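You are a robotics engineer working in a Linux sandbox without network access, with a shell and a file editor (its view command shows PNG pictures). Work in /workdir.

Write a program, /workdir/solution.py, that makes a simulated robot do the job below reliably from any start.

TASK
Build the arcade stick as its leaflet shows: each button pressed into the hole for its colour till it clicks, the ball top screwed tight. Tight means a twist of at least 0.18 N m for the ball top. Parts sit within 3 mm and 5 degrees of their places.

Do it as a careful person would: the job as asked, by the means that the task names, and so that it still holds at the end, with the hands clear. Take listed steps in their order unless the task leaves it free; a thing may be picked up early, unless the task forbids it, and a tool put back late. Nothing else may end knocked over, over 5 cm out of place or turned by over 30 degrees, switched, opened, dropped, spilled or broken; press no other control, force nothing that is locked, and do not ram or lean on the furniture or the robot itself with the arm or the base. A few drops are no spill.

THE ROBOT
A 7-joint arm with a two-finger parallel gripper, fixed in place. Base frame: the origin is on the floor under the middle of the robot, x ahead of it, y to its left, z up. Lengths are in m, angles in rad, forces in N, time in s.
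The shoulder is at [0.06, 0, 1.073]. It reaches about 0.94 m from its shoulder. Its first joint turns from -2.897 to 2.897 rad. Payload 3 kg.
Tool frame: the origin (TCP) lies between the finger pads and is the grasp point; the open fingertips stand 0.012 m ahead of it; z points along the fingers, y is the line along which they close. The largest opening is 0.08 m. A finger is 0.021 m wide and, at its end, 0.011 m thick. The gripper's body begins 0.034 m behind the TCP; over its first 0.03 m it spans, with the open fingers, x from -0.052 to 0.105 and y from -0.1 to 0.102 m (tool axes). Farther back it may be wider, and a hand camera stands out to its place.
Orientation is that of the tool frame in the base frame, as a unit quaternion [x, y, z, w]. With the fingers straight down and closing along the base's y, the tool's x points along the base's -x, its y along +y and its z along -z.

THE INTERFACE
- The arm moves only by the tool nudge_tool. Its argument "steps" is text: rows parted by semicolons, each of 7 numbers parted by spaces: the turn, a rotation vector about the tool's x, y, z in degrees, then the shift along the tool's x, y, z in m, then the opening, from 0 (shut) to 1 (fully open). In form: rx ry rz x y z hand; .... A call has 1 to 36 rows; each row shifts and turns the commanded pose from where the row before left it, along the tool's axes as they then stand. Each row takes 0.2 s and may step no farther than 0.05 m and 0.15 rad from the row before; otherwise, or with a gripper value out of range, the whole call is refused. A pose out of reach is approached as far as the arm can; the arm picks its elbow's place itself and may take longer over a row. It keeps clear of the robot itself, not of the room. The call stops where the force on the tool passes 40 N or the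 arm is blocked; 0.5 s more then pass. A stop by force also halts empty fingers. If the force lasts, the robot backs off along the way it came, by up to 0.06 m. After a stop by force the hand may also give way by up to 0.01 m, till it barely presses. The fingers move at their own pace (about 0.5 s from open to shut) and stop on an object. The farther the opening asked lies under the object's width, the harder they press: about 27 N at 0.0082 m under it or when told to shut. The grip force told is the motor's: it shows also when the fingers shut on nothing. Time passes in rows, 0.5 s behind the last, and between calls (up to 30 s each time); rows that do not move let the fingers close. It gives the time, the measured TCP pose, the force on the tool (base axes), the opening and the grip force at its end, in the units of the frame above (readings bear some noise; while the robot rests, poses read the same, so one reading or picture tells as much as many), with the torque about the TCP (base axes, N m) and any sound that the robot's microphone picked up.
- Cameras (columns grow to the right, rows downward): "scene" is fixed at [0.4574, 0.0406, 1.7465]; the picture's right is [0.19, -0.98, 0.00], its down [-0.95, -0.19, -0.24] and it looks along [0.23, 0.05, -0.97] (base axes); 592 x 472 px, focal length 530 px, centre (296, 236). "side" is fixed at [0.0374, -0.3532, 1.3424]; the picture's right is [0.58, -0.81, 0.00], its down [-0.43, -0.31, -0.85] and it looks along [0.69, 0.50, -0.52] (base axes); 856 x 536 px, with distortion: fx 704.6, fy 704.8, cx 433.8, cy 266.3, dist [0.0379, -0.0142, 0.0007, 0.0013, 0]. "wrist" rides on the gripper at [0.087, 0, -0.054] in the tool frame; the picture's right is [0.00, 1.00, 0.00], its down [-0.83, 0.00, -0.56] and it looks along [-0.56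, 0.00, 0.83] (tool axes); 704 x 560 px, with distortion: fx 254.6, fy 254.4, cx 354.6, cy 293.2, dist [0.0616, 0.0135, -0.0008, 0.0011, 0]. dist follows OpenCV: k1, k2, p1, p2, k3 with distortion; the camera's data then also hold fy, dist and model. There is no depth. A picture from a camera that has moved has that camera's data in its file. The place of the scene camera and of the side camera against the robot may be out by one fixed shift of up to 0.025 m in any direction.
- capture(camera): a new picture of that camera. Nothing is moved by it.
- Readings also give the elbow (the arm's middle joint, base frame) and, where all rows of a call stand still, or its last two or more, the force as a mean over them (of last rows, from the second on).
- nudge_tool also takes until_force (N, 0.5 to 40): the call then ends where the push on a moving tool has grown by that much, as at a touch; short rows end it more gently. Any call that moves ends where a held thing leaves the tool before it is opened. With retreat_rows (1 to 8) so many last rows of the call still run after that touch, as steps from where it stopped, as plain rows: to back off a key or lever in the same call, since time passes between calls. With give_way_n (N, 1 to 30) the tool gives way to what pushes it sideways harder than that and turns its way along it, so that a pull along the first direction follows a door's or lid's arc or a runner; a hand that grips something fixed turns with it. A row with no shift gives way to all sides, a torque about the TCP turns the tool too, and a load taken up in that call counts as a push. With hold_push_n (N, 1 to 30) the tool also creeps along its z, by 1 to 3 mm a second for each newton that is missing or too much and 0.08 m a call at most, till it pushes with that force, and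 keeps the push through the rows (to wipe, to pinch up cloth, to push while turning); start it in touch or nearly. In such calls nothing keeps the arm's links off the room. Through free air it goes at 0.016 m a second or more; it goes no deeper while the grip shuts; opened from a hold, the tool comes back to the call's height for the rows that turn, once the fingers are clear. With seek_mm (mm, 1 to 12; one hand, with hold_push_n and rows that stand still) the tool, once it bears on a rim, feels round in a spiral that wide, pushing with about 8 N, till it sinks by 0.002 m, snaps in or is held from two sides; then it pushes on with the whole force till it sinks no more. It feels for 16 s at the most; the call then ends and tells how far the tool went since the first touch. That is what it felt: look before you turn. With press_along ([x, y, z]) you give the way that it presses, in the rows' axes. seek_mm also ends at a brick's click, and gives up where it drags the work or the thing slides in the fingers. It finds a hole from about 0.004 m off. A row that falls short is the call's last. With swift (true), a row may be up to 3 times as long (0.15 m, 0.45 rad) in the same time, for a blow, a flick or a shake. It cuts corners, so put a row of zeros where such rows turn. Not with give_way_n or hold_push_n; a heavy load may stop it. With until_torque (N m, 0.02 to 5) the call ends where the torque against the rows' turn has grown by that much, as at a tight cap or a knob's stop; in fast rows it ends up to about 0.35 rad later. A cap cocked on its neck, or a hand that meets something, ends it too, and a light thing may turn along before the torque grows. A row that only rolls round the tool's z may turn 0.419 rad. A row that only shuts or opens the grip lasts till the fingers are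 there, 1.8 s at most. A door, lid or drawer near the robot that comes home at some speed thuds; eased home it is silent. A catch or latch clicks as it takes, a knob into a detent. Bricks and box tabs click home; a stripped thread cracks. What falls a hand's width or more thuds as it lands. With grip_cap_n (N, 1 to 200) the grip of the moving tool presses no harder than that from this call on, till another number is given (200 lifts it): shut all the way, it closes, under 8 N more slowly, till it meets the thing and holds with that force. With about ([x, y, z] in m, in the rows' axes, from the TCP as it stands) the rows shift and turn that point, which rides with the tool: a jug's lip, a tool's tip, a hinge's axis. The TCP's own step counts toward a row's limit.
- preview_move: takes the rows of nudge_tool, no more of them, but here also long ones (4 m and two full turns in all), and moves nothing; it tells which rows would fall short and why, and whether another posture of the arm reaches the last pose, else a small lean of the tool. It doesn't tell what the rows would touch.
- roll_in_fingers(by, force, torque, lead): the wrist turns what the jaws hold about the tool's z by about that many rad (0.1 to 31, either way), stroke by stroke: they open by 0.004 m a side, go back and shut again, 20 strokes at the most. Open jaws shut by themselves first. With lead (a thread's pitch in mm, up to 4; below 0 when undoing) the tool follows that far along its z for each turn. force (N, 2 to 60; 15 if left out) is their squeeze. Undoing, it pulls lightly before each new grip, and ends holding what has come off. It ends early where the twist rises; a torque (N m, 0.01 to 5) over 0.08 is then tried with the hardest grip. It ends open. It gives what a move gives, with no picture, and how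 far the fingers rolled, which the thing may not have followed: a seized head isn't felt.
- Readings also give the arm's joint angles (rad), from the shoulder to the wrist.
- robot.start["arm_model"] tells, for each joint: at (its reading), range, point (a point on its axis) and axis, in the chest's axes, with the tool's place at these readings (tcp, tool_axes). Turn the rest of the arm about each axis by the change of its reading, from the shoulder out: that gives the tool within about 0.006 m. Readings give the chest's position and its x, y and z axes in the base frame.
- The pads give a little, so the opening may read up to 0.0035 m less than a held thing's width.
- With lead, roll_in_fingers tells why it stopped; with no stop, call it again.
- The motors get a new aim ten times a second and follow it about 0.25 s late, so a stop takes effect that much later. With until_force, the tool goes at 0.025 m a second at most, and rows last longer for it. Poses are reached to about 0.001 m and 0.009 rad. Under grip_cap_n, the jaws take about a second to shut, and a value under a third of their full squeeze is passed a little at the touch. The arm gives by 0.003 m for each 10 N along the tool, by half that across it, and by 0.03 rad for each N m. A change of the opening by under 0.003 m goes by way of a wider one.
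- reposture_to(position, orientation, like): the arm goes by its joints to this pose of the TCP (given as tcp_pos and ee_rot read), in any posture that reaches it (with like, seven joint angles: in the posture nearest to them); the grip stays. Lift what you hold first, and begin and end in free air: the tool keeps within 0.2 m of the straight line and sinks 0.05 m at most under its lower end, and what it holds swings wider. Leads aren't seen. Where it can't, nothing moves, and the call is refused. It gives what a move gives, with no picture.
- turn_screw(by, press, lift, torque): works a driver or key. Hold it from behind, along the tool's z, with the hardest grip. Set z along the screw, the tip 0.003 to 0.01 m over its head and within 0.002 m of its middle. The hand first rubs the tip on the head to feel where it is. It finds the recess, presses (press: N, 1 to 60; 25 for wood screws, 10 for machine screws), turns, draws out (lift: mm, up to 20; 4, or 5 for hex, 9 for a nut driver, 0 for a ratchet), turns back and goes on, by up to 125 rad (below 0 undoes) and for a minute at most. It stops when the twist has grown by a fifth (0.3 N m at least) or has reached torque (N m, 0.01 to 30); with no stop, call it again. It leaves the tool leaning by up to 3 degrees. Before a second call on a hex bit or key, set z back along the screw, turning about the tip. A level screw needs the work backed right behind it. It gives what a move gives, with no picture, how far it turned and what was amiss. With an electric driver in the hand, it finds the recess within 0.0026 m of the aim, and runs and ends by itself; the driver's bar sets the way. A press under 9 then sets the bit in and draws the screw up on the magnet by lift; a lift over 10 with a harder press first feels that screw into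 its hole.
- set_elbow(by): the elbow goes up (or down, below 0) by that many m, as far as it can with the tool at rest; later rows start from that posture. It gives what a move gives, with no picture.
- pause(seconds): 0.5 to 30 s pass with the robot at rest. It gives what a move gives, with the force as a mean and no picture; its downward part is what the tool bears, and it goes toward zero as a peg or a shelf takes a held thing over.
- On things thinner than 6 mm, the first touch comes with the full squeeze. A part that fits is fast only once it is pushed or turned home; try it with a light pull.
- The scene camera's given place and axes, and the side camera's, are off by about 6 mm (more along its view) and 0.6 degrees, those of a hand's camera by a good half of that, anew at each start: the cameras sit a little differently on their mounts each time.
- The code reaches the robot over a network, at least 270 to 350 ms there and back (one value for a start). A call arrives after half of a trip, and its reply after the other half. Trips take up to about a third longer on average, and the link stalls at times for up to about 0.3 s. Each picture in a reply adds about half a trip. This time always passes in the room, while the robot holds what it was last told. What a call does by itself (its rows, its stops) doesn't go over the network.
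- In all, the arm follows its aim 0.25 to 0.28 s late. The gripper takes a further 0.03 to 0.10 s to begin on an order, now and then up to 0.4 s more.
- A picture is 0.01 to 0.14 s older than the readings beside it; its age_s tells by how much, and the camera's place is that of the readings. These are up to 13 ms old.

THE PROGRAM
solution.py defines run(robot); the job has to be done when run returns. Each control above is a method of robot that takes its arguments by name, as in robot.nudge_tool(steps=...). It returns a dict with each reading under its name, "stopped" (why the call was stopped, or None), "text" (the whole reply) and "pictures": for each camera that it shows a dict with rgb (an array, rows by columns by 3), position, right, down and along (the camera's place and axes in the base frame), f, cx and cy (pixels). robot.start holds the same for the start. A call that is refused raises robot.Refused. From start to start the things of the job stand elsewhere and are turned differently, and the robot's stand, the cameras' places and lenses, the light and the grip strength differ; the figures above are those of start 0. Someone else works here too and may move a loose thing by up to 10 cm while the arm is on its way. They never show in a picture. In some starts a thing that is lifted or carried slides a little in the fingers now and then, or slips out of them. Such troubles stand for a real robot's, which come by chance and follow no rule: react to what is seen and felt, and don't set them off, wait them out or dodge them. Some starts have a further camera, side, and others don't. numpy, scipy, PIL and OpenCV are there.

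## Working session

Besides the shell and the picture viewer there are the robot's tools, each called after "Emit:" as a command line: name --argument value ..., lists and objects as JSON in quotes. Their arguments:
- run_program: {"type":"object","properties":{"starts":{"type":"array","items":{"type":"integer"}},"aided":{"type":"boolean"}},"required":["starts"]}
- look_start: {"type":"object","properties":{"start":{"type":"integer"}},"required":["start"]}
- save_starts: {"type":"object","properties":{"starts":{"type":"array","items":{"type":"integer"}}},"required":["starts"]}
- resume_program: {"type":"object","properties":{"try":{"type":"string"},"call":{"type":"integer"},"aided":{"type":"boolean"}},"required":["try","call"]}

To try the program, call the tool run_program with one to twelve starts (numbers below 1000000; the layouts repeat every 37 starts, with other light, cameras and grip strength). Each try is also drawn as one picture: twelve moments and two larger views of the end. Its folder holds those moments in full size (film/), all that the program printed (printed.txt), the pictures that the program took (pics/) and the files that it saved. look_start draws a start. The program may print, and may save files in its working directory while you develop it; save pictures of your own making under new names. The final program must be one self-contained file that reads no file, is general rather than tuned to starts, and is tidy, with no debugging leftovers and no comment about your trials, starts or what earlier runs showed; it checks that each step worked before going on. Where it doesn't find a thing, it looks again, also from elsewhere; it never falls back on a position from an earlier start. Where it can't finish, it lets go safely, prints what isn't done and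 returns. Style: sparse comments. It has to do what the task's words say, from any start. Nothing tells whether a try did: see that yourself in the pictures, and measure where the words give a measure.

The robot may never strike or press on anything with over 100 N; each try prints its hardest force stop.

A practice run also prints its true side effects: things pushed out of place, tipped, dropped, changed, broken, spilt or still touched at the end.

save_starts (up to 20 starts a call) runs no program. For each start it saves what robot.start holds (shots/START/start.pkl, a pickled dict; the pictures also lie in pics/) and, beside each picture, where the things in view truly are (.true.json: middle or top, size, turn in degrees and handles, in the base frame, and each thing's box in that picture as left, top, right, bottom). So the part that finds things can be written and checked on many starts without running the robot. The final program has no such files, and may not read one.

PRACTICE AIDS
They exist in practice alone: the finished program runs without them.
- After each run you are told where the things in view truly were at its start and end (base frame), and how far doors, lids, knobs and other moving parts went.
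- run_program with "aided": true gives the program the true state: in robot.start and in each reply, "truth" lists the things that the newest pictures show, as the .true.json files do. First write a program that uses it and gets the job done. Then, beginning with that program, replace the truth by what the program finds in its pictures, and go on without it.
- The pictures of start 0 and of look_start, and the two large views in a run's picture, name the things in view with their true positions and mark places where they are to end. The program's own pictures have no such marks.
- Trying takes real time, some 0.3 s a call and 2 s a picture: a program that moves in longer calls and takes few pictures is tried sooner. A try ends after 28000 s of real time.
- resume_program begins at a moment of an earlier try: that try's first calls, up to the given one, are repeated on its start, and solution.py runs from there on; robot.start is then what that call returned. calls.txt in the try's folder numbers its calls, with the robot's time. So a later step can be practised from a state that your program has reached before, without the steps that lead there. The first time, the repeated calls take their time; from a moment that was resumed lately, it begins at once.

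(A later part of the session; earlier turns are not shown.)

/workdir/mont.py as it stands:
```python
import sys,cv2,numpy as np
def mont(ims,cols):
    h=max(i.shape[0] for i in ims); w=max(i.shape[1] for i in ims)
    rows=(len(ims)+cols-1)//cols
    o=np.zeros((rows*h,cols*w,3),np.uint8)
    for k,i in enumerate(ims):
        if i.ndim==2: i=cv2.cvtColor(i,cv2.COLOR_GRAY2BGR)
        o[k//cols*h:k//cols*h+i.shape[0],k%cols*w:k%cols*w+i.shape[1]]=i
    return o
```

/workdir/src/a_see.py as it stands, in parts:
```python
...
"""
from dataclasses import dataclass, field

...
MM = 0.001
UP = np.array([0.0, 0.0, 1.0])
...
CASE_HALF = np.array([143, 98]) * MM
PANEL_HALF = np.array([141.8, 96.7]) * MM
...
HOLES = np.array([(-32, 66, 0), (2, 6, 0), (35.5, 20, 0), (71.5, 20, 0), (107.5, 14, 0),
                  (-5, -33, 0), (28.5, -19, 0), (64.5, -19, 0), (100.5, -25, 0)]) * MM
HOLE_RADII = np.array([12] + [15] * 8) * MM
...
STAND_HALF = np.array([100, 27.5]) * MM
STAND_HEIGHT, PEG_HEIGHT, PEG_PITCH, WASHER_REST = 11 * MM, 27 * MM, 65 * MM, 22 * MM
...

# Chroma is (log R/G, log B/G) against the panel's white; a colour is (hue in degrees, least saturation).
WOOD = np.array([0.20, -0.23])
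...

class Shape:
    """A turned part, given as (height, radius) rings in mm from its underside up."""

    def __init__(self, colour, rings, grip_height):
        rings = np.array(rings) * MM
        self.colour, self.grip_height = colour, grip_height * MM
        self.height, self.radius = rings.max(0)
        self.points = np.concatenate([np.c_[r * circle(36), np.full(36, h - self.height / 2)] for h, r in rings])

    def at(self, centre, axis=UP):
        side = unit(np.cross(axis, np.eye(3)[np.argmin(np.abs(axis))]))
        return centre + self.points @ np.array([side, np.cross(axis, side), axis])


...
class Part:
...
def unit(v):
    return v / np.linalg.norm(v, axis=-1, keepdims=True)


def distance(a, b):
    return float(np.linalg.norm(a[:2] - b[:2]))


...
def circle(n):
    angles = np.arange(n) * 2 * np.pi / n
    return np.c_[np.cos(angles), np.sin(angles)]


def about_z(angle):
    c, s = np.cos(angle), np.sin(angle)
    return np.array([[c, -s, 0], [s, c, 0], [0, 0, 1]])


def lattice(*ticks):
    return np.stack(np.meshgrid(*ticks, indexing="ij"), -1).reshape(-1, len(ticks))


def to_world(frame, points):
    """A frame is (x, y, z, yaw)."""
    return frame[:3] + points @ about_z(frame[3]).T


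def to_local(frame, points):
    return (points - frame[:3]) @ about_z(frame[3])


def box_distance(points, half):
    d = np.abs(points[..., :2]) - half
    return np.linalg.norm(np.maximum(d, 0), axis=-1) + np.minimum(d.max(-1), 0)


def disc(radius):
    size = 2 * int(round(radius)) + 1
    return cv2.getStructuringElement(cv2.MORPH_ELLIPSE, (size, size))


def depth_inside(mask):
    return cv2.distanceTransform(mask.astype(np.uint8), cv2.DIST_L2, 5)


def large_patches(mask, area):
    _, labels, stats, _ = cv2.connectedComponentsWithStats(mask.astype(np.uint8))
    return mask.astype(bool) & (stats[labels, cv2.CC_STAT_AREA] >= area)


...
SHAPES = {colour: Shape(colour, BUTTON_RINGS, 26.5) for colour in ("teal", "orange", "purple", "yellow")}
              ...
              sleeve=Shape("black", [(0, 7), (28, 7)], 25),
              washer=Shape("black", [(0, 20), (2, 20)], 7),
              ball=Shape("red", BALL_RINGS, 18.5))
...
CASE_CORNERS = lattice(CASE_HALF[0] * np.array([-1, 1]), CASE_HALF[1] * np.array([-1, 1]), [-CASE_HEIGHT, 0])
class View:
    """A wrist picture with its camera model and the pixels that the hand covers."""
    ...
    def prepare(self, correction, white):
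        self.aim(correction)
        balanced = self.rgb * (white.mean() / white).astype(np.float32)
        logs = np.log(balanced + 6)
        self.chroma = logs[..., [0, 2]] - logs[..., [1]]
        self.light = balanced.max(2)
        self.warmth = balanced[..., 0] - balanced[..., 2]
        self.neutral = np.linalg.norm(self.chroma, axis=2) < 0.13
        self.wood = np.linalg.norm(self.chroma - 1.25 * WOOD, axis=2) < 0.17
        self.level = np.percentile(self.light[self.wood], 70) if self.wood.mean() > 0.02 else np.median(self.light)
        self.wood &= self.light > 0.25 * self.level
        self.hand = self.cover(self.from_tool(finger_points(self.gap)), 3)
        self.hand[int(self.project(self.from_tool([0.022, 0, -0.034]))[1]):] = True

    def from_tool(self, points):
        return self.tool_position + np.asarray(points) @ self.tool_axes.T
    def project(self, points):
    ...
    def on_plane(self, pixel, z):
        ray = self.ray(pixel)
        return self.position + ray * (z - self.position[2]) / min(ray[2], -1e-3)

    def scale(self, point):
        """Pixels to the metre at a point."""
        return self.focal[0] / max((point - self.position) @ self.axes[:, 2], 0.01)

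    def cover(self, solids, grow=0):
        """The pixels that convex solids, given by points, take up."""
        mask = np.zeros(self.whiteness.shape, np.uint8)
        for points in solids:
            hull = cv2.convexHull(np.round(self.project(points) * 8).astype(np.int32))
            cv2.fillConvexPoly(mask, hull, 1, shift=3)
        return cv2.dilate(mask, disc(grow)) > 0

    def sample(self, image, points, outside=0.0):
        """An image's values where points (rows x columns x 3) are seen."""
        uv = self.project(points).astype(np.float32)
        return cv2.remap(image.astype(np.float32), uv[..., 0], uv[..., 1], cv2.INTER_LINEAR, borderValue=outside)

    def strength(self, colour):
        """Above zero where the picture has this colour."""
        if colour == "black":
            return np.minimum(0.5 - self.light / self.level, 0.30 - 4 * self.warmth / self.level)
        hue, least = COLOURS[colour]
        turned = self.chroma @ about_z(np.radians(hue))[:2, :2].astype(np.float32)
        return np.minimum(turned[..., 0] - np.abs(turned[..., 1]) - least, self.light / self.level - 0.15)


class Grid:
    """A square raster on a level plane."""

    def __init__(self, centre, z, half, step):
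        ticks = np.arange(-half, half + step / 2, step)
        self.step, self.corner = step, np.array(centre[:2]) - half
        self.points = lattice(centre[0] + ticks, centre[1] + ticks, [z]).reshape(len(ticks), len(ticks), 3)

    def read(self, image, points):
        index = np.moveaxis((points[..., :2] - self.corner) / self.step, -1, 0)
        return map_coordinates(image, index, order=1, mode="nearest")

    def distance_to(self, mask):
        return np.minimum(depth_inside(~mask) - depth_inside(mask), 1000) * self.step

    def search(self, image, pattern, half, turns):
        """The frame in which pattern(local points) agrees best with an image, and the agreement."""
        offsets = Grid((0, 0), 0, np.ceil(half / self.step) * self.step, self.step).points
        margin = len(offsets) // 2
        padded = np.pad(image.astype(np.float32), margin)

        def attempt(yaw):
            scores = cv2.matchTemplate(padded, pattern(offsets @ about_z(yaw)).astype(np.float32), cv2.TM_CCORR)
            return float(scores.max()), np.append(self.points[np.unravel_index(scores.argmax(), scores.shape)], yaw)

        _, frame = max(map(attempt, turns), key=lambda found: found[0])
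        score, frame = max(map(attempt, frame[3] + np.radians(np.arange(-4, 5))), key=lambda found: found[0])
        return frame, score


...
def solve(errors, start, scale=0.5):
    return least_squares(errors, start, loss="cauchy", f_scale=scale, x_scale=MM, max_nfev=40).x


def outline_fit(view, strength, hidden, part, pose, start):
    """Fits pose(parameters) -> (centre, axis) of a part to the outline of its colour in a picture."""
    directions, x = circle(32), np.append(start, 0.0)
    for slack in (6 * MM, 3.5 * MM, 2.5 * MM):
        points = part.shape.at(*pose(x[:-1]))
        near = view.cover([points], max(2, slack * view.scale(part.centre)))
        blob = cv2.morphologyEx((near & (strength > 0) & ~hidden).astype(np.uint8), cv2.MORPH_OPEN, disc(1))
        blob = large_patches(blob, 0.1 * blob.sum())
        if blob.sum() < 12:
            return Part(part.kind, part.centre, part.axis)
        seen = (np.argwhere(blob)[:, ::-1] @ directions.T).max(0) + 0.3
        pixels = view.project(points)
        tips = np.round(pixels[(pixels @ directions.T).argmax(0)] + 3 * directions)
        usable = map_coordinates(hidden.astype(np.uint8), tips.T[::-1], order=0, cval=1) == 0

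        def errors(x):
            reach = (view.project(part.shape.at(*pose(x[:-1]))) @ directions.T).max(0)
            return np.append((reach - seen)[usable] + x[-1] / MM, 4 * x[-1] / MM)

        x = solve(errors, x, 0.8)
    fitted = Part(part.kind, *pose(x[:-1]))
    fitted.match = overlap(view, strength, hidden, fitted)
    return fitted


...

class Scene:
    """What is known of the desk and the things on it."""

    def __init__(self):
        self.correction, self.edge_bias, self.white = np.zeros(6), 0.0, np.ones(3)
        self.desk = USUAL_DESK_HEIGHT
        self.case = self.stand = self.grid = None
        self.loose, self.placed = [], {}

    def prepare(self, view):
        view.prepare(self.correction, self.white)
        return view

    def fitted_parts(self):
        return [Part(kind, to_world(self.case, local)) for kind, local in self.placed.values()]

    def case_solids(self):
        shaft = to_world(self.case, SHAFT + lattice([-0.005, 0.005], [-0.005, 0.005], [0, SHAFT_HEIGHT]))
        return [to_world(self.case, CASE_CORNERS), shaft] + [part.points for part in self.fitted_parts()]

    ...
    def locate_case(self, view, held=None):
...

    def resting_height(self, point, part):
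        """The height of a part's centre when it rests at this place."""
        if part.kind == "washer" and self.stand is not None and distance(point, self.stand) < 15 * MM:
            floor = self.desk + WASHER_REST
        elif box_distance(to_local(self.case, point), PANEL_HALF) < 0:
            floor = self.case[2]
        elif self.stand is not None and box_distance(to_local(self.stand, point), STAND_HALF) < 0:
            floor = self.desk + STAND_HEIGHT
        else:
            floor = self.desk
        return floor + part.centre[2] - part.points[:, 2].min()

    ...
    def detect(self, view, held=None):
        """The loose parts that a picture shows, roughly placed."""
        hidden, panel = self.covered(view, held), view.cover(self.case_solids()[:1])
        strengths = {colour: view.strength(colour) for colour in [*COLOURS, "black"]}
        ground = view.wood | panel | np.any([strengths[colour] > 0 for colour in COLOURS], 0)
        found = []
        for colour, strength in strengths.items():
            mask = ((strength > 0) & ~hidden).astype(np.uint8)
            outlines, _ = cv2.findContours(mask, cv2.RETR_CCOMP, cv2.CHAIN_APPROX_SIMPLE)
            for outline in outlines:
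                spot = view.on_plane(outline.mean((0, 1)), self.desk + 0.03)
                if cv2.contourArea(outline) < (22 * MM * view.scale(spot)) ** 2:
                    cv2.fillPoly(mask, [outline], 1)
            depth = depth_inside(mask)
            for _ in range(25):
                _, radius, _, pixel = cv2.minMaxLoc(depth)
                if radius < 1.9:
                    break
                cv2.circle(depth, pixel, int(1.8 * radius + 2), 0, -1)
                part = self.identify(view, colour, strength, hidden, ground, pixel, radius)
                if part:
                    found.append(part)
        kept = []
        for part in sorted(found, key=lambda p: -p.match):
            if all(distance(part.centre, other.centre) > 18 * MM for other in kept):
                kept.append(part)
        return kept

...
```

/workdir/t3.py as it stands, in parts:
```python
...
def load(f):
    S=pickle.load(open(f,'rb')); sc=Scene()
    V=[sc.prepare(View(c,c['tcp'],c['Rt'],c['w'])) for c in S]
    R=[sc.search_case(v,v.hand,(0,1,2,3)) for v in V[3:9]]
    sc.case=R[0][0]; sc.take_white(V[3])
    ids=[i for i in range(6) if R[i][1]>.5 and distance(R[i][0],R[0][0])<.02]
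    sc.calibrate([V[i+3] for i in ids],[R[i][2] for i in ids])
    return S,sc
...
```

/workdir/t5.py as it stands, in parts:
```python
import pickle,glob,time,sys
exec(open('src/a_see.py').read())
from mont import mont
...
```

View /workdir/v/a.png

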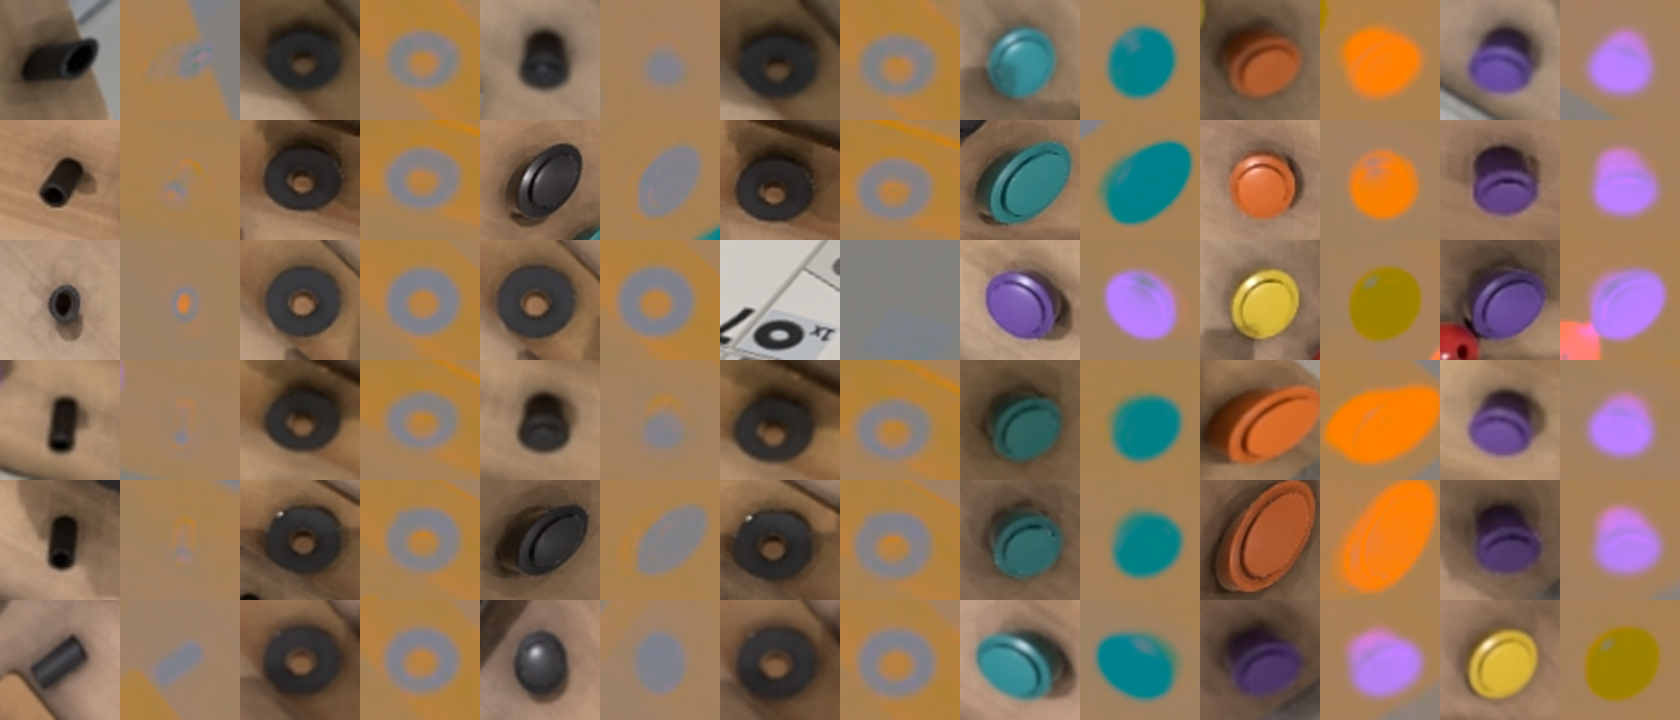

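```bash
cd /workdir; python - <<'E'
s=open('src/a_see.py').read()
a=s.index("# Chroma is"); b=s.index("class Shape")
s=s[:a]+'''# Chroma is (a, b) = (log R/G, log B/G) against the panel's white. A colour is where all its i*a + j*b > k.
WOOD = np.array([0.20, -0.23])
COLOURS = {"teal": [(-0.75, -0.66, 0.13), (-1, 0, -0.04)],
           "purple": [(0.75, 0.66, 0.20), (-0.3, 1, 0.02)],
           "red": [(1, 0, 0.55), (0.45, 1, 0), (0.2, -1, 0)],
           "orange": [(0.65, -0.76, 0.60), (-0.55, -1, 0), (1, 0.49, 0)],
           "yellow": [(0, -1, 0.56), (-1, -0.38, 0), (1, 0, -0.05)]}


'''+s[b:]
s=s.replace("from dataclasses import","import copy\nfrom dataclasses import")
s=s.replace('washer=Shape("black"','washer=Shape("grey"')
a=s.index("    def strength(self"); b=s.index("class Grid")
s=s[:a]+'''    def around(self, points, margin):
        """The piece of this view that shows the points."""
        pixels, size = self.project(points), np.array(self.light.shape[::-1])
        low = np.clip(pixels.min(0) - margin, 0, size - 2).astype(int)
        high = np.clip(pixels.max(0) + margin, low + 2, size).astype(int)
        piece = copy.copy(self)
        piece.middle = self.middle - low
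        for name, image in vars(self).items():
            if np.shape(image)[:2] == self.light.shape:
                setattr(piece, name, image[low[1]:high[1], low[0]:high[0]])
        return piece

    def mask(self, colour):
        light, hidden = self.light / self.level, self.hidden
        if colour == "black":
            return (light < 0.62) & (self.warmth < 0.095 * self.level) & ~hidden
        if colour == "grey":
            return (light < 0.62) & (self.chroma @ unit(WOOD) < 0.17) & (self.chroma.max(2) < 0.2) & \\
                (self.chroma[..., 0] > -0.2) & ~hidden
        return np.all([self.chroma @ (i, j) > k for i, j, k in COLOURS[colour]], 0) & (light > 0.13) & ~hidden


'''+s[b:]
s=s.replace("""-0.034]))[1]):] = True
""","""-0.034]))[1]):] = True
        self.hidden = self.hand
""")
s=s.replace("mask = np.zeros(self.whiteness.shape, np.uint8)","mask = np.zeros(self.light.shape, np.uint8)")
s=s.replace("""        return cv2.dilate(mask, disc(grow)) > 0""","""        return depth_inside(mask == 0) <= grow if grow else mask > 0""")
a=s.index("def outline_fit"); b=s.index("class Scene")
s=s[:a]+'''def outline_fit(views, part, pose, start):
    """Fits pose(parameters) -> (centre, axis) of a part to the outline of its colour in the pictures."""
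    shape, directions, x = part.shape, circle(32), np.append(start, 0.0)
    pieces = [view.around(part.points, 16 * MM * view.scale(part.centre) + 8) for view in views]
    masks = [piece.mask(shape.colour) for piece in pieces]
    for slack in (7 * MM, 4 * MM, 2.5 * MM):
        points, outlines = shape.at(*pose(x[:-1])), []
        for piece, mask in zip(pieces, masks):
            blob = mask & piece.cover([points], max(2, slack * piece.scale(part.centre)))
            blob = cv2.morphologyEx(blob.astype(np.uint8), cv2.MORPH_OPEN, disc(1))
            blob = large_patches(blob, 0.1 * blob.sum())
            if blob.sum() < 10:
                return Part(part.kind, part.centre, part.axis)
            pixels = piece.project(points)
            outermost = (pixels @ directions.T).argmax(0)
            beyond = np.round(pixels[outermost] + 3 * directions).T[::-1]
            weight = 1.0 - map_coordinates(piece.hidden.astype(np.uint8), beyond, order=0, cval=1)
            weight[points[outermost, 2] < points[:, 2].max() - 20 * MM] *= 0.4  # the foot stands in shade
            outlines.append((piece, (np.argwhere(blob)[:, ::-1] @ directions.T).max(0) + 0.3, weight))

        def errors(x):
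            points = shape.at(*pose(x[:-1]))
            gaps = [((piece.project(points) @ directions.T).max(0) + x[-1] / MM - seen) * weight
                    for piece, seen, weight in outlines]
            return np.concatenate(gaps + [[x[-1] / MM] * 2])

        x = solve(errors, x, 1.0)
    fitted = Part(part.kind, *pose(x[:-1]))
    fitted.match = np.mean([overlap(piece, mask, fitted) for piece, mask in zip(pieces, masks)])
    return fitted


def overlap(view, mask, part):
    """How well a part's outline agrees with a mask, up to 1."""
    inside = view.cover([part.points])
    near = view.cover([part.points], max(3, 7 * MM * view.scale(part.centre))) & ~view.hidden
    if (inside & near).sum() < 0.3 * inside.sum() or not (mask & inside).any():
        return 0.0
    filled = np.zeros(mask.shape, np.uint8)
    cv2.fillConvexPoly(filled, cv2.convexHull(cv2.findNonZero((mask & inside).astype(np.uint8))), 1)
    common = 0.75 * ((filled > 0) & near).sum() + 0.25 * (mask & inside).sum()
    return float(common / ((inside | mask) & near).sum())


'''+s[b:]
a=s.index("    def resting_height")
s=s[:a]+'''    def floor_under(self, point, kind):
        """The height at which a part of this kind rests at this place."""
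        if box_distance(to_local(self.case, point), PANEL_HALF) < 0:
            return self.case[2]
        if self.stand is not None and box_distance(to_local(self.stand, point), STAND_HALF) < 0:
            on_peg = kind == "washer" and distance(point, self.stand) < 20 * MM
            return self.desk + (WASHER_REST if on_peg else STAND_HEIGHT)
        return self.desk

    def hide_known(self, view, held=None):
        """Marks the pixels in which no loose part can be made out."""
        holes = [to_world(self.case, hole + np.pad(r * circle(24), ((0, 0), (0, 1))))
                 for hole, r in zip(HOLES, HOLE_RADII)]
        stripes = to_world(self.case, lattice([-0.131, 0.105], [-0.062, -0.089], [0]))
        panel = to_world(self.case, CASE_CORNERS[1::2] * [0.96, 0.94, 0])
        sides = view.cover(self.case_solids()[:1], 1) & ~view.cover([panel])
        known = [part.points for part in self.fitted_parts() + ([held] if held else [])]
        narrow = np.any([view.mask(c) & ~view.cover([]) for c in ("teal", "orange", "purple")], 0)
        width = 4.5 * MM * view.scale(stripes[np.argmin(np.linalg.norm(stripes - view.position, axis=1))])
        narrow &= depth_inside(depth_inside(narrow) < min(width, 14) + 1) > min(width, 14) + 2
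        view.hidden = view.hand | sides | view.cover(holes + known, 2) | (narrow & view.cover([stripes], 3))

    def detect(self, view):
        """The loose parts that a picture shows."""
        found = []
        for colour in [*COLOURS, "black", "grey"]:
            mask = view.mask(colour).astype(np.uint8)
            for outline in cv2.findContours(mask, cv2.RETR_LIST, cv2.CHAIN_APPROX_SIMPLE)[0]:
                if len(outline) > 4:
                    pixels = view.scale(view.on_plane(outline.mean((0, 1)), self.desk + 0.03))
                    if cv2.contourArea(outline) < (22 * MM * pixels) ** 2:
                        cv2.fillPoly(mask, [outline], 1)
            depth = depth_inside(mask) * ((self.open_desk(view) > 0.5) if self.grid else 1)
            for _ in range(40):
                _, radius, _, pixel = cv2.minMaxLoc(depth)
                if radius < 1.9:
                    break
                cv2.circle(depth, pixel, int(1.8 * radius + 2), 0, -1)
                found += [self.identify(view, kind, pixel, radius) for kind in SHAPES if SHAPES[kind].colour == colour]
        kept = []
        for part in sorted(filter(None, found), key=lambda p: -p.match):
            if all(distance(part.centre, other.centre) > 18 * MM for other in kept):
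                kept.append(part)
        return kept

    def identify(self, view, kind, pixel, radius):
        """The part of this kind that a blob is, if it has the size and shape and stands free."""
        shape = SHAPES[kind]
        spot = view.on_plane(pixel, self.case[2] + shape.height / 2)
        if box_distance(to_local(self.case, spot), PANEL_HALF) > 0:
            spot = view.on_plane(pixel, self.desk + 18 * MM)
        spot = view.on_plane(pixel, self.floor_under(spot, kind) + shape.height / 2)
        pixels = view.scale(spot)
        if not 0.45 < (radius + 0.5) / pixels / shape.radius < 1.45 or distance(spot, view.position) > 0.55:
            return None
        piece = view.around(shape.at(spot), 14 * MM * pixels + 5)
        ring = piece.cover([shape.at(spot)], 12 * MM * pixels + 2) & ~piece.hidden
        ring &= ~piece.cover([shape.at(spot)], 4 * MM * pixels + 1)
        ground = piece.wood | (np.linalg.norm(piece.chroma, axis=2) > 0.45) | piece.cover(self.case_solids()[:1])
        if not ring.any() or ground[ring].mean() < 0.4 or not self.in_open(view, spot):
            return None
        part = self.fit_resting([view], Part(kind, spot))
        return part if part.match > 0.5 else None

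    def fit_resting(self, views, part):
        """Fits a part that rests on something: standing, or else lying if that agrees better."""
        shape, floor = part.shape, self.floor_under(part.centre, part.kind)
        best = outline_fit(views, part, lambda x: (np.append(x, floor + shape.height / 2), UP), part.centre[:2])
        if best.match < 0.8 and part.kind == "sleeve":
            def lying(x):
                return np.append(x[:2], floor + shape.radius), about_z(x[2] * 50)[:, 0]

            for turn in np.radians([0, 60, 120]) / 50:
                other = outline_fit(views, part, lying, np.append(part.centre[:2], turn))
                if other.match > best.match + 0.06 * (best.axis[2] > 0.5):
                    best = other
        return best

    def open_desk(self, view):
        return np.ones(view.light.shape, np.float32)

    def in_open(self, view, point):
        """Whether a point is over the desk, with no clutter between it and the camera."""
        if self.grid is None:
            return True
        sight = point + np.linspace(0, 1, 40)[:, None] * (view.position - point)
        return self.grid.read(self.off_desk, point[None])[0] < -5 * MM and np.min(self.clutter_gaps(sight)) > 0

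    def locate_stand(self, view):
        grid = Grid(self.case, self.desk + STAND_HEIGHT, 0.55, 3 * MM)
        usable = view.wood & ~view.hand & ~view.cover(self.case_solids(), 4)
        tint = np.clip((-view.chroma[..., 1] - 0.5 * view.chroma[..., 0] - 0.13) / 0.13, 0, 1)
        image = view.sample((2 * tint - 1) * usable, grid.points)
        frame, score = grid.search(image, stand_pattern, 0.12, np.radians(np.arange(0, 180, 6)))
        if score > 0.7:
            self.stand = frame
        return score > 0.7

    def map_desk(self, views, shoulder):
        """Finds the desk's edges and sorts what else stands on it by how high it may be."""
        grid = Grid(self.case, self.desk, 0.72, 4 * MM)
        wood = np.zeros(grid.points.shape[:2], bool)
        seen, pale, tinted = (np.zeros(wood.shape) for _ in range(3))
        for view in views:
            open_sight = view.sample(~(view.hand | view.cover(self.case_solids(), 2)), grid.points) > 0.9
            wood |= open_sight & (view.sample(view.wood, grid.points) > 0.5)
            pale += open_sight * view.sample(view.neutral & (view.light > 0.4 * view.level), grid.points)
            tinted += open_sight * view.sample(~view.neutral & ~view.wood, grid.points)
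            seen += open_sight
        top = large_patches(cv2.morphologyEx(wood.astype(np.uint8), cv2.MORPH_OPEN, disc(3)), 0.01 / grid.step ** 2)
        if not top.any():
            return False
        hull = cv2.convexHull(grid.points[top][:, :2].astype(np.float32))
        corners = cv2.approxPolyDP(hull, 6 * MM, True)[:, 0]
        runs = np.roll(corners, -1, 0) - corners
        outward = unit(runs[:, ::-1] * [1, -1])
        outward *= np.sign(((corners - corners.mean(0)) * outward).sum(1))[:, None]
        facing = ((shoulder[:2] - corners) * outward).sum(1) > 0
        front = outward[np.argmax(np.linalg.norm(runs, axis=1) * facing)]
        normals = np.array([front, -front, front[::-1] * [1, -1], front[::-1] * [-1, 1]])
        limits = (grid.points[top][:, :2] @ normals.T).max(0)
        self.walls = normals[1:], limits[1:] + 5 * MM
        self.off_desk = (grid.points[..., :2] @ normals.T - limits).max(-1)

        other = (self.off_desk < -12 * MM) & (seen > 0) & ~wood
        other &= box_distance(to_local(self.case, grid.points), CASE_HALF) > 12 * MM
        for part in self.loose:
            other &= np.linalg.norm(grid.points[..., :2] - part.centre[:2], axis=-1) > part.shape.radius + 18 * MM
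        other = cv2.morphologyEx(other.astype(np.uint8), cv2.MORPH_OPEN, disc(2)) > 0

        def broad(votes):
            solid = cv2.morphologyEx((other & (votes > 0.6 * seen)).astype(np.uint8), cv2.MORPH_OPEN, disc(1))
            return cv2.morphologyEx(large_patches(solid, 0.015 / grid.step ** 2).astype(np.uint8),
                                    cv2.MORPH_CLOSE, disc(3)) > 0

        mat, sheets = broad(tinted), np.zeros(wood.shape, np.uint8)
        cv2.fillPoly(sheets, cv2.findContours(broad(pale).astype(np.uint8), cv2.RETR_EXTERNAL,
                                              cv2.CHAIN_APPROX_SIMPLE)[0], 1)
        tall = cv2.morphologyEx((other & ~mat & (sheets == 0)).astype(np.uint8), cv2.MORPH_OPEN, disc(2)) > 0
        self.grid, self.to_mat, self.to_tall = grid, grid.distance_to(mat), grid.distance_to(tall)
        self.to_sheet = grid.distance_to(sheets > 0)
        return True

    def clutter_gaps(self, points):
        """Distances from points to the mat, to tall clutter and to the leaning leaflets."""
        height = points[..., 2] - self.desk
        mat, tall, sheet = (self.grid.read(image, points) for image in (self.to_mat, self.to_tall, self.to_sheet))
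        return [prism(mat, height - 0.04), prism(tall, height - 0.135),
                np.maximum(0.55 * height + 0.83 * sheet, height - 0.28)]
'''
s=s.replace('''def disc(radius):''','''def prism(beside, above):
    """The distance to an upright solid from those to its side and to its top."""
    return np.where((beside > 0) & (above > 0), np.hypot(beside, above), np.maximum(beside, above))


def disc(radius):''')
s=s.replace("""depth = depth_inside(mask) * ((self.open_desk(view) > 0.5) if self.grid else 1)""","depth = depth_inside(mask)")
s=s.replace("""    def open_desk(self, view):
        return np.ones(view.light.shape, np.float32)

""","").replace("view.mask(c) & ~view.cover([])","view.mask(c)")
open('src/a_see.py','w').write(s)
E
cat > t4.py <<'E'
import pickle,glob,time,sys
exec(open('src/a_see.py').read())
from mont import mont
np.set_printoptions(suppress=True,precision=1,linewidth=200)
C=pickle.load(open('cal.pkl','rb')); ims=[]; maps=[]
NAME={'start':'small','sleeve':'shaft','washer':'dust','ball':'ball'}
for f in list(C)[:12]:
    S=pickle.load(open(f,'rb')); sc=Scene(); sc.correction,sc.edge_bias,sc.white,sc.desk,sc.case=C[f]
    V=[sc.prepare(View(c,c['tcp'],c['Rt'],c['w'])) for c in S]
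    sc.locate_stand(V[3]); 
    sc.loose=[Part('teal',np.array(a['centre'])) for a in S[3]['truth']+S[1]['truth'] if 'case' not in a['name'] and 'nut' not in a['name']]
    t=time.time(); sc.map_desk(V[:4],np.array([.06,0,1.07])); 
    im=V[3].sample(S[3]['rgb'][...,::-1],sc.grid.points); im0=V[0].sample(S[0]['rgb'][...,::-1],sc.grid.points); im[im.sum(2)==0]=im0[im.sum(2)==0]; im=im.astype(np.uint8)
    for m,col in ((sc.to_mat<0,(255,0,255)),(sc.to_tall<0,(0,0,255)),(sc.to_sheet<0,(255,0,0)),(sc.off_desk<0,(0,255,0))):
        cv2.polylines(im,cv2.findContours(m.astype(np.uint8),cv2.RETR_LIST,cv2.CHAIN_APPROX_SIMPLE)[0],True,col,1)
    maps.append(im[::-1,::-1]); print('map t%.1f'%(time.time()-t),'walls',(sc.walls[1]-sc.walls[0]@[.06,0])*100,np.degrees(np.arctan2(*sc.walls[0][0][::-1])).round(1))
    for i in (3,9):
        c=S[i]; v=V[i]; sc.locate_case(v); sc.hide_known(v); t=time.time(); D=sc.detect(v); t=time.time()-t
        o=[]; im=c['rgb'][...,::-1].copy()
        for p in D:
            T=[a for a in c['truth'] if a['name'].startswith(NAME.get(p.kind,'arcade b'))]
            e=min([distance(p.centre,np.array(a['centre'])) for a in T]+[.999])*1000
            o.append('%s%s%d/%d'%(p.kind[:2],'L' if p.axis[2]<.5 else '',e,p.match*100)+('!!' if e>6 else ''))
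        print(f[14:17],i,len(D),'t%.1f'%t,' '.join(o)); 
cv2.imwrite('v/a.png',mont(maps,4))
E
python t4.py
```

```text
map t0.5 walls [92.  74.7 33.2] -45.0Traceback (most recent call last):
    result = a.shape
             ^^^^^^^
AttributeError: 'tuple' object has no attribute 'shape'

During handling of the above exception, another exception occurred:

Traceback (most recent call last):
  File "/workdir/t4.py", line 18, in <module>
    c=S[i]; v=V[i]; sc.locate_case(v); sc.hide_known(v); t=time.time(); D=sc.detect(v); t=time.time()-t
                                                                          ~~~~~~~~~^^^
  File "<string>", line 514, in detect
  File "<string>", line 531, in identify
  File "<string>", line 255, in around
ValueError: setting an array element with a sequence. The requested array has an inhomogeneous shape after 2 dimensions. The detected shape was (2, 3) + inhomogeneous part.
```

View /workdir/v/a.png

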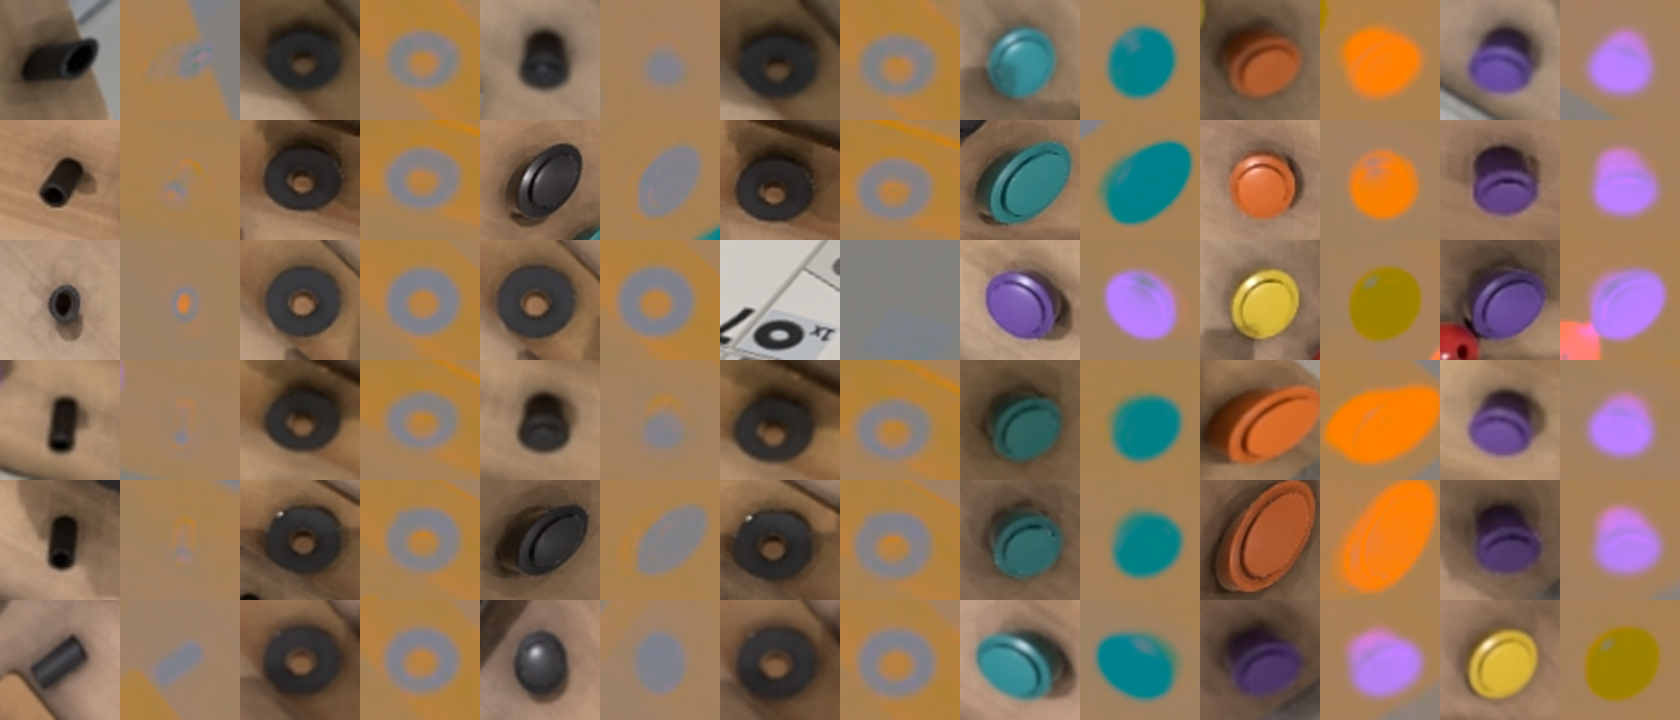

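```bash
cd /workdir; python - <<'E'
s=open('src/a_see.py').read()
s=s.replace("if np.shape(image)[:2] == self.light.shape:",'if getattr(image, "shape", ())[:2] == self.light.shape:')
a=s.index("        narrow = np.any"); b=s.index("    def detect(")
s=s[:a]+"        view.hidden = view.hand | sides | view.cover(holes + known, 2)\n\n"+s[b:]
s=s.replace("""        stripes = to_world(self.case, lattice([-0.131, 0.105], [-0.062, -0.089], [0]))\n""","")
open('src/a_see.py','w').write(s)
E
python t4.py
```

```text
map t0.4 walls [92.  74.7 33.2] -45.0
37/ 3 15 t2.2 ye0/91 te0/87 ba0/86 or0/84 pu0/84 or0/83 te2/83 pu2/83 ye0/83 te432/81!! sl0/77 st522/77!! wa1/73 slL690/62!! st1/54
37/ 9 12 t1.3 te1/95 ye0/93 or0/91 ba1/88 sl0/88 pu3/87 or0/87 ye0/84 te2/83 pu1/83 wa0/78 st1/56
map t0.4 walls [94.6 64.  45.6] 0.3
42/ 3 11 t2.8 ba1/95 ye5/93 or2/88 ye2/87 sl1/86 te2/86 pu3/85 pu3/85 slL136/76!! wa0/74 st2/59
42/ 9 11 t2.5 te1/97 ba1/96 ye2/91 or1/88 te3/88 pu2/88 ye2/87 pu2/87 wa0/77 st2/62 slL389/54!!
map t0.5 walls [110.1  47.8  73.4] 45.3
44/ 3 15 t3.5 te3/92 ye1/92 ba1/89 pu2/86 or1/86 te1/85 pu2/82 ye2/80 or1/78 slL609/77!! st1/75 wa0/74 st34/65!! st186/58!! sl372/56!!
44/ 9 12 t0.9 ye1/96 ba0/95 pu1/89 te0/88 te1/88 or0/88 ye2/83 pu2/83 or0/82 wa0/78 st1/76 sl0/57
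map t0.5 walls [102.6  68.5  47.7] 0.0
47/ 3 11 t1.6 ba2/86 te2/85 te1/85 pu3/85 or1/84 pu2/83 ye3/81 ye3/77 or2/73 wa2/72 st3/59
47/ 9 12 t1.5 or1/92 te1/88 ba1/88 pu2/88 te2/87 ye2/87 ye3/83 pu3/82 st226/76!! st286/76!! or3/76 st3/69
map t0.4 walls [93.7 51.5 65.1] 13.7
52/ 3 12 t2.9 ba2/90 or0/89 ye2/88 te1/88 pu2/86 te2/85 pu2/85 ye2/83 st0/79 wa0/76 sl1/75 st153/51!!
52/ 9 14 t2.3 st0/93 ba1/93 te2/93 ye1/90 or3/90 te1/89 pu0/89 pu1/88 or2/87 sl1/86 wa0/84 slL74/70!! slL257/58!! slL263/54!!
map t0.4 walls [91.9 68.7 40.3] 0.5
53/ 3 8 t1.3 te2/87 ye2/86 or1/85 te2/85 pu2/82 ba2/82 or2/78 st2/58
53/ 9 14 t2.7 st317/96!! or1/95 st293/92!! pu0/91 ye1/90 te1/89 ye2/87 ba2/84 or2/83 st0/80 wa1/77 sl1/77 st352/69!! slL156/62!!
map t0.7 walls [105.8  57.7  59.2] -89.5
56/ 3 11 t2.9 or3/95 ye1/89 ba1/88 te2/87 ye2/87 te2/85 pu2/84 pu3/84 or1/76 wa0/74 st2/53
56/ 9 13 t3.5 ye2/93 te2/91 ye1/90 or1/89 ba1/89 pu2/88 te1/87 or1/85 pu3/84 wa1/74 st3/55 slL252/51!! slL261/50!!
map t0.5 walls [90.9 54.3 66.6] -45.0
63/ 3 12 t3.8 ye2/92 te0/89 ye0/89 pu1/87 pu0/87 te0/85 or2/85 or1/82 wa1/80 ba783/79!! st0/70 sl1/70
63/ 9 10 t2.4 te0/98 slL160/95!! ba1/94 ye0/93 ye0/92 pu1/90 pu3/89 wa0/86 sl0/78 st0/75
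map t0.5 walls [95.2 62.9 41.7] -90.0
65/ 3 10 t2.0 ye1/91 ba1/88 te1/88 pu1/86 or1/86 pu2/85 te2/85 or1/78 wa0/77 sl316/71!!
65/ 9 12 t1.9 te0/98 ba0/93 ye0/91 ye0/90 or0/90 te1/89 pu1/88 wa0/83 or1/83 pu1/82 st0/77 sl0/58
map t0.5 walls [99.3 48.4 72.8] 44.8
68/ 3 13 t3.4 ba0/89 ye1/89 te1/87 pu1/87 or0/84 te1/84 or1/83 pu1/83 ye0/81 wa0/79 st85/75!! sl0/72 slL732/70!!
68/ 9 10 t0.9 pu1/95 or1/93 te0/92 ba0/90 pu1/88 wa0/86 ye0/83 st0/82 sl0/73 wa263/60!!
map t0.5 walls [93.8 64.4 52.6] -44.6
72/ 3 11 t2.3 ba0/89 pu0/87 te2/86 slL2/86 pu3/85 or0/85 ye0/85 st1/81 te3/80 ye3/76 wa0/72
72/ 9 10 t1.9 st1/94 pu0/90 ye0/90 ba1/88 te1/88 pu1/88 te2/85 wa0/83 ye2/83 or0/78
map t0.5 walls [92.9 64.3 43.5] -44.7
73/ 3 14 t2.3 ba1/89 pu1/88 te0/88 ye1/86 pu1/86 ye1/85 or0/83 te2/81 or1/77 wa1/77 st1/76 st540/67!! ba385/54!! sl1/53
73/ 9 12 t3.6 ba0/92 pu1/91 pu1/91 or0/90 ye0/89 st1/89 ye0/88 or0/85 te0/84 wa0/82 sl0/78 slL371/66!!
```

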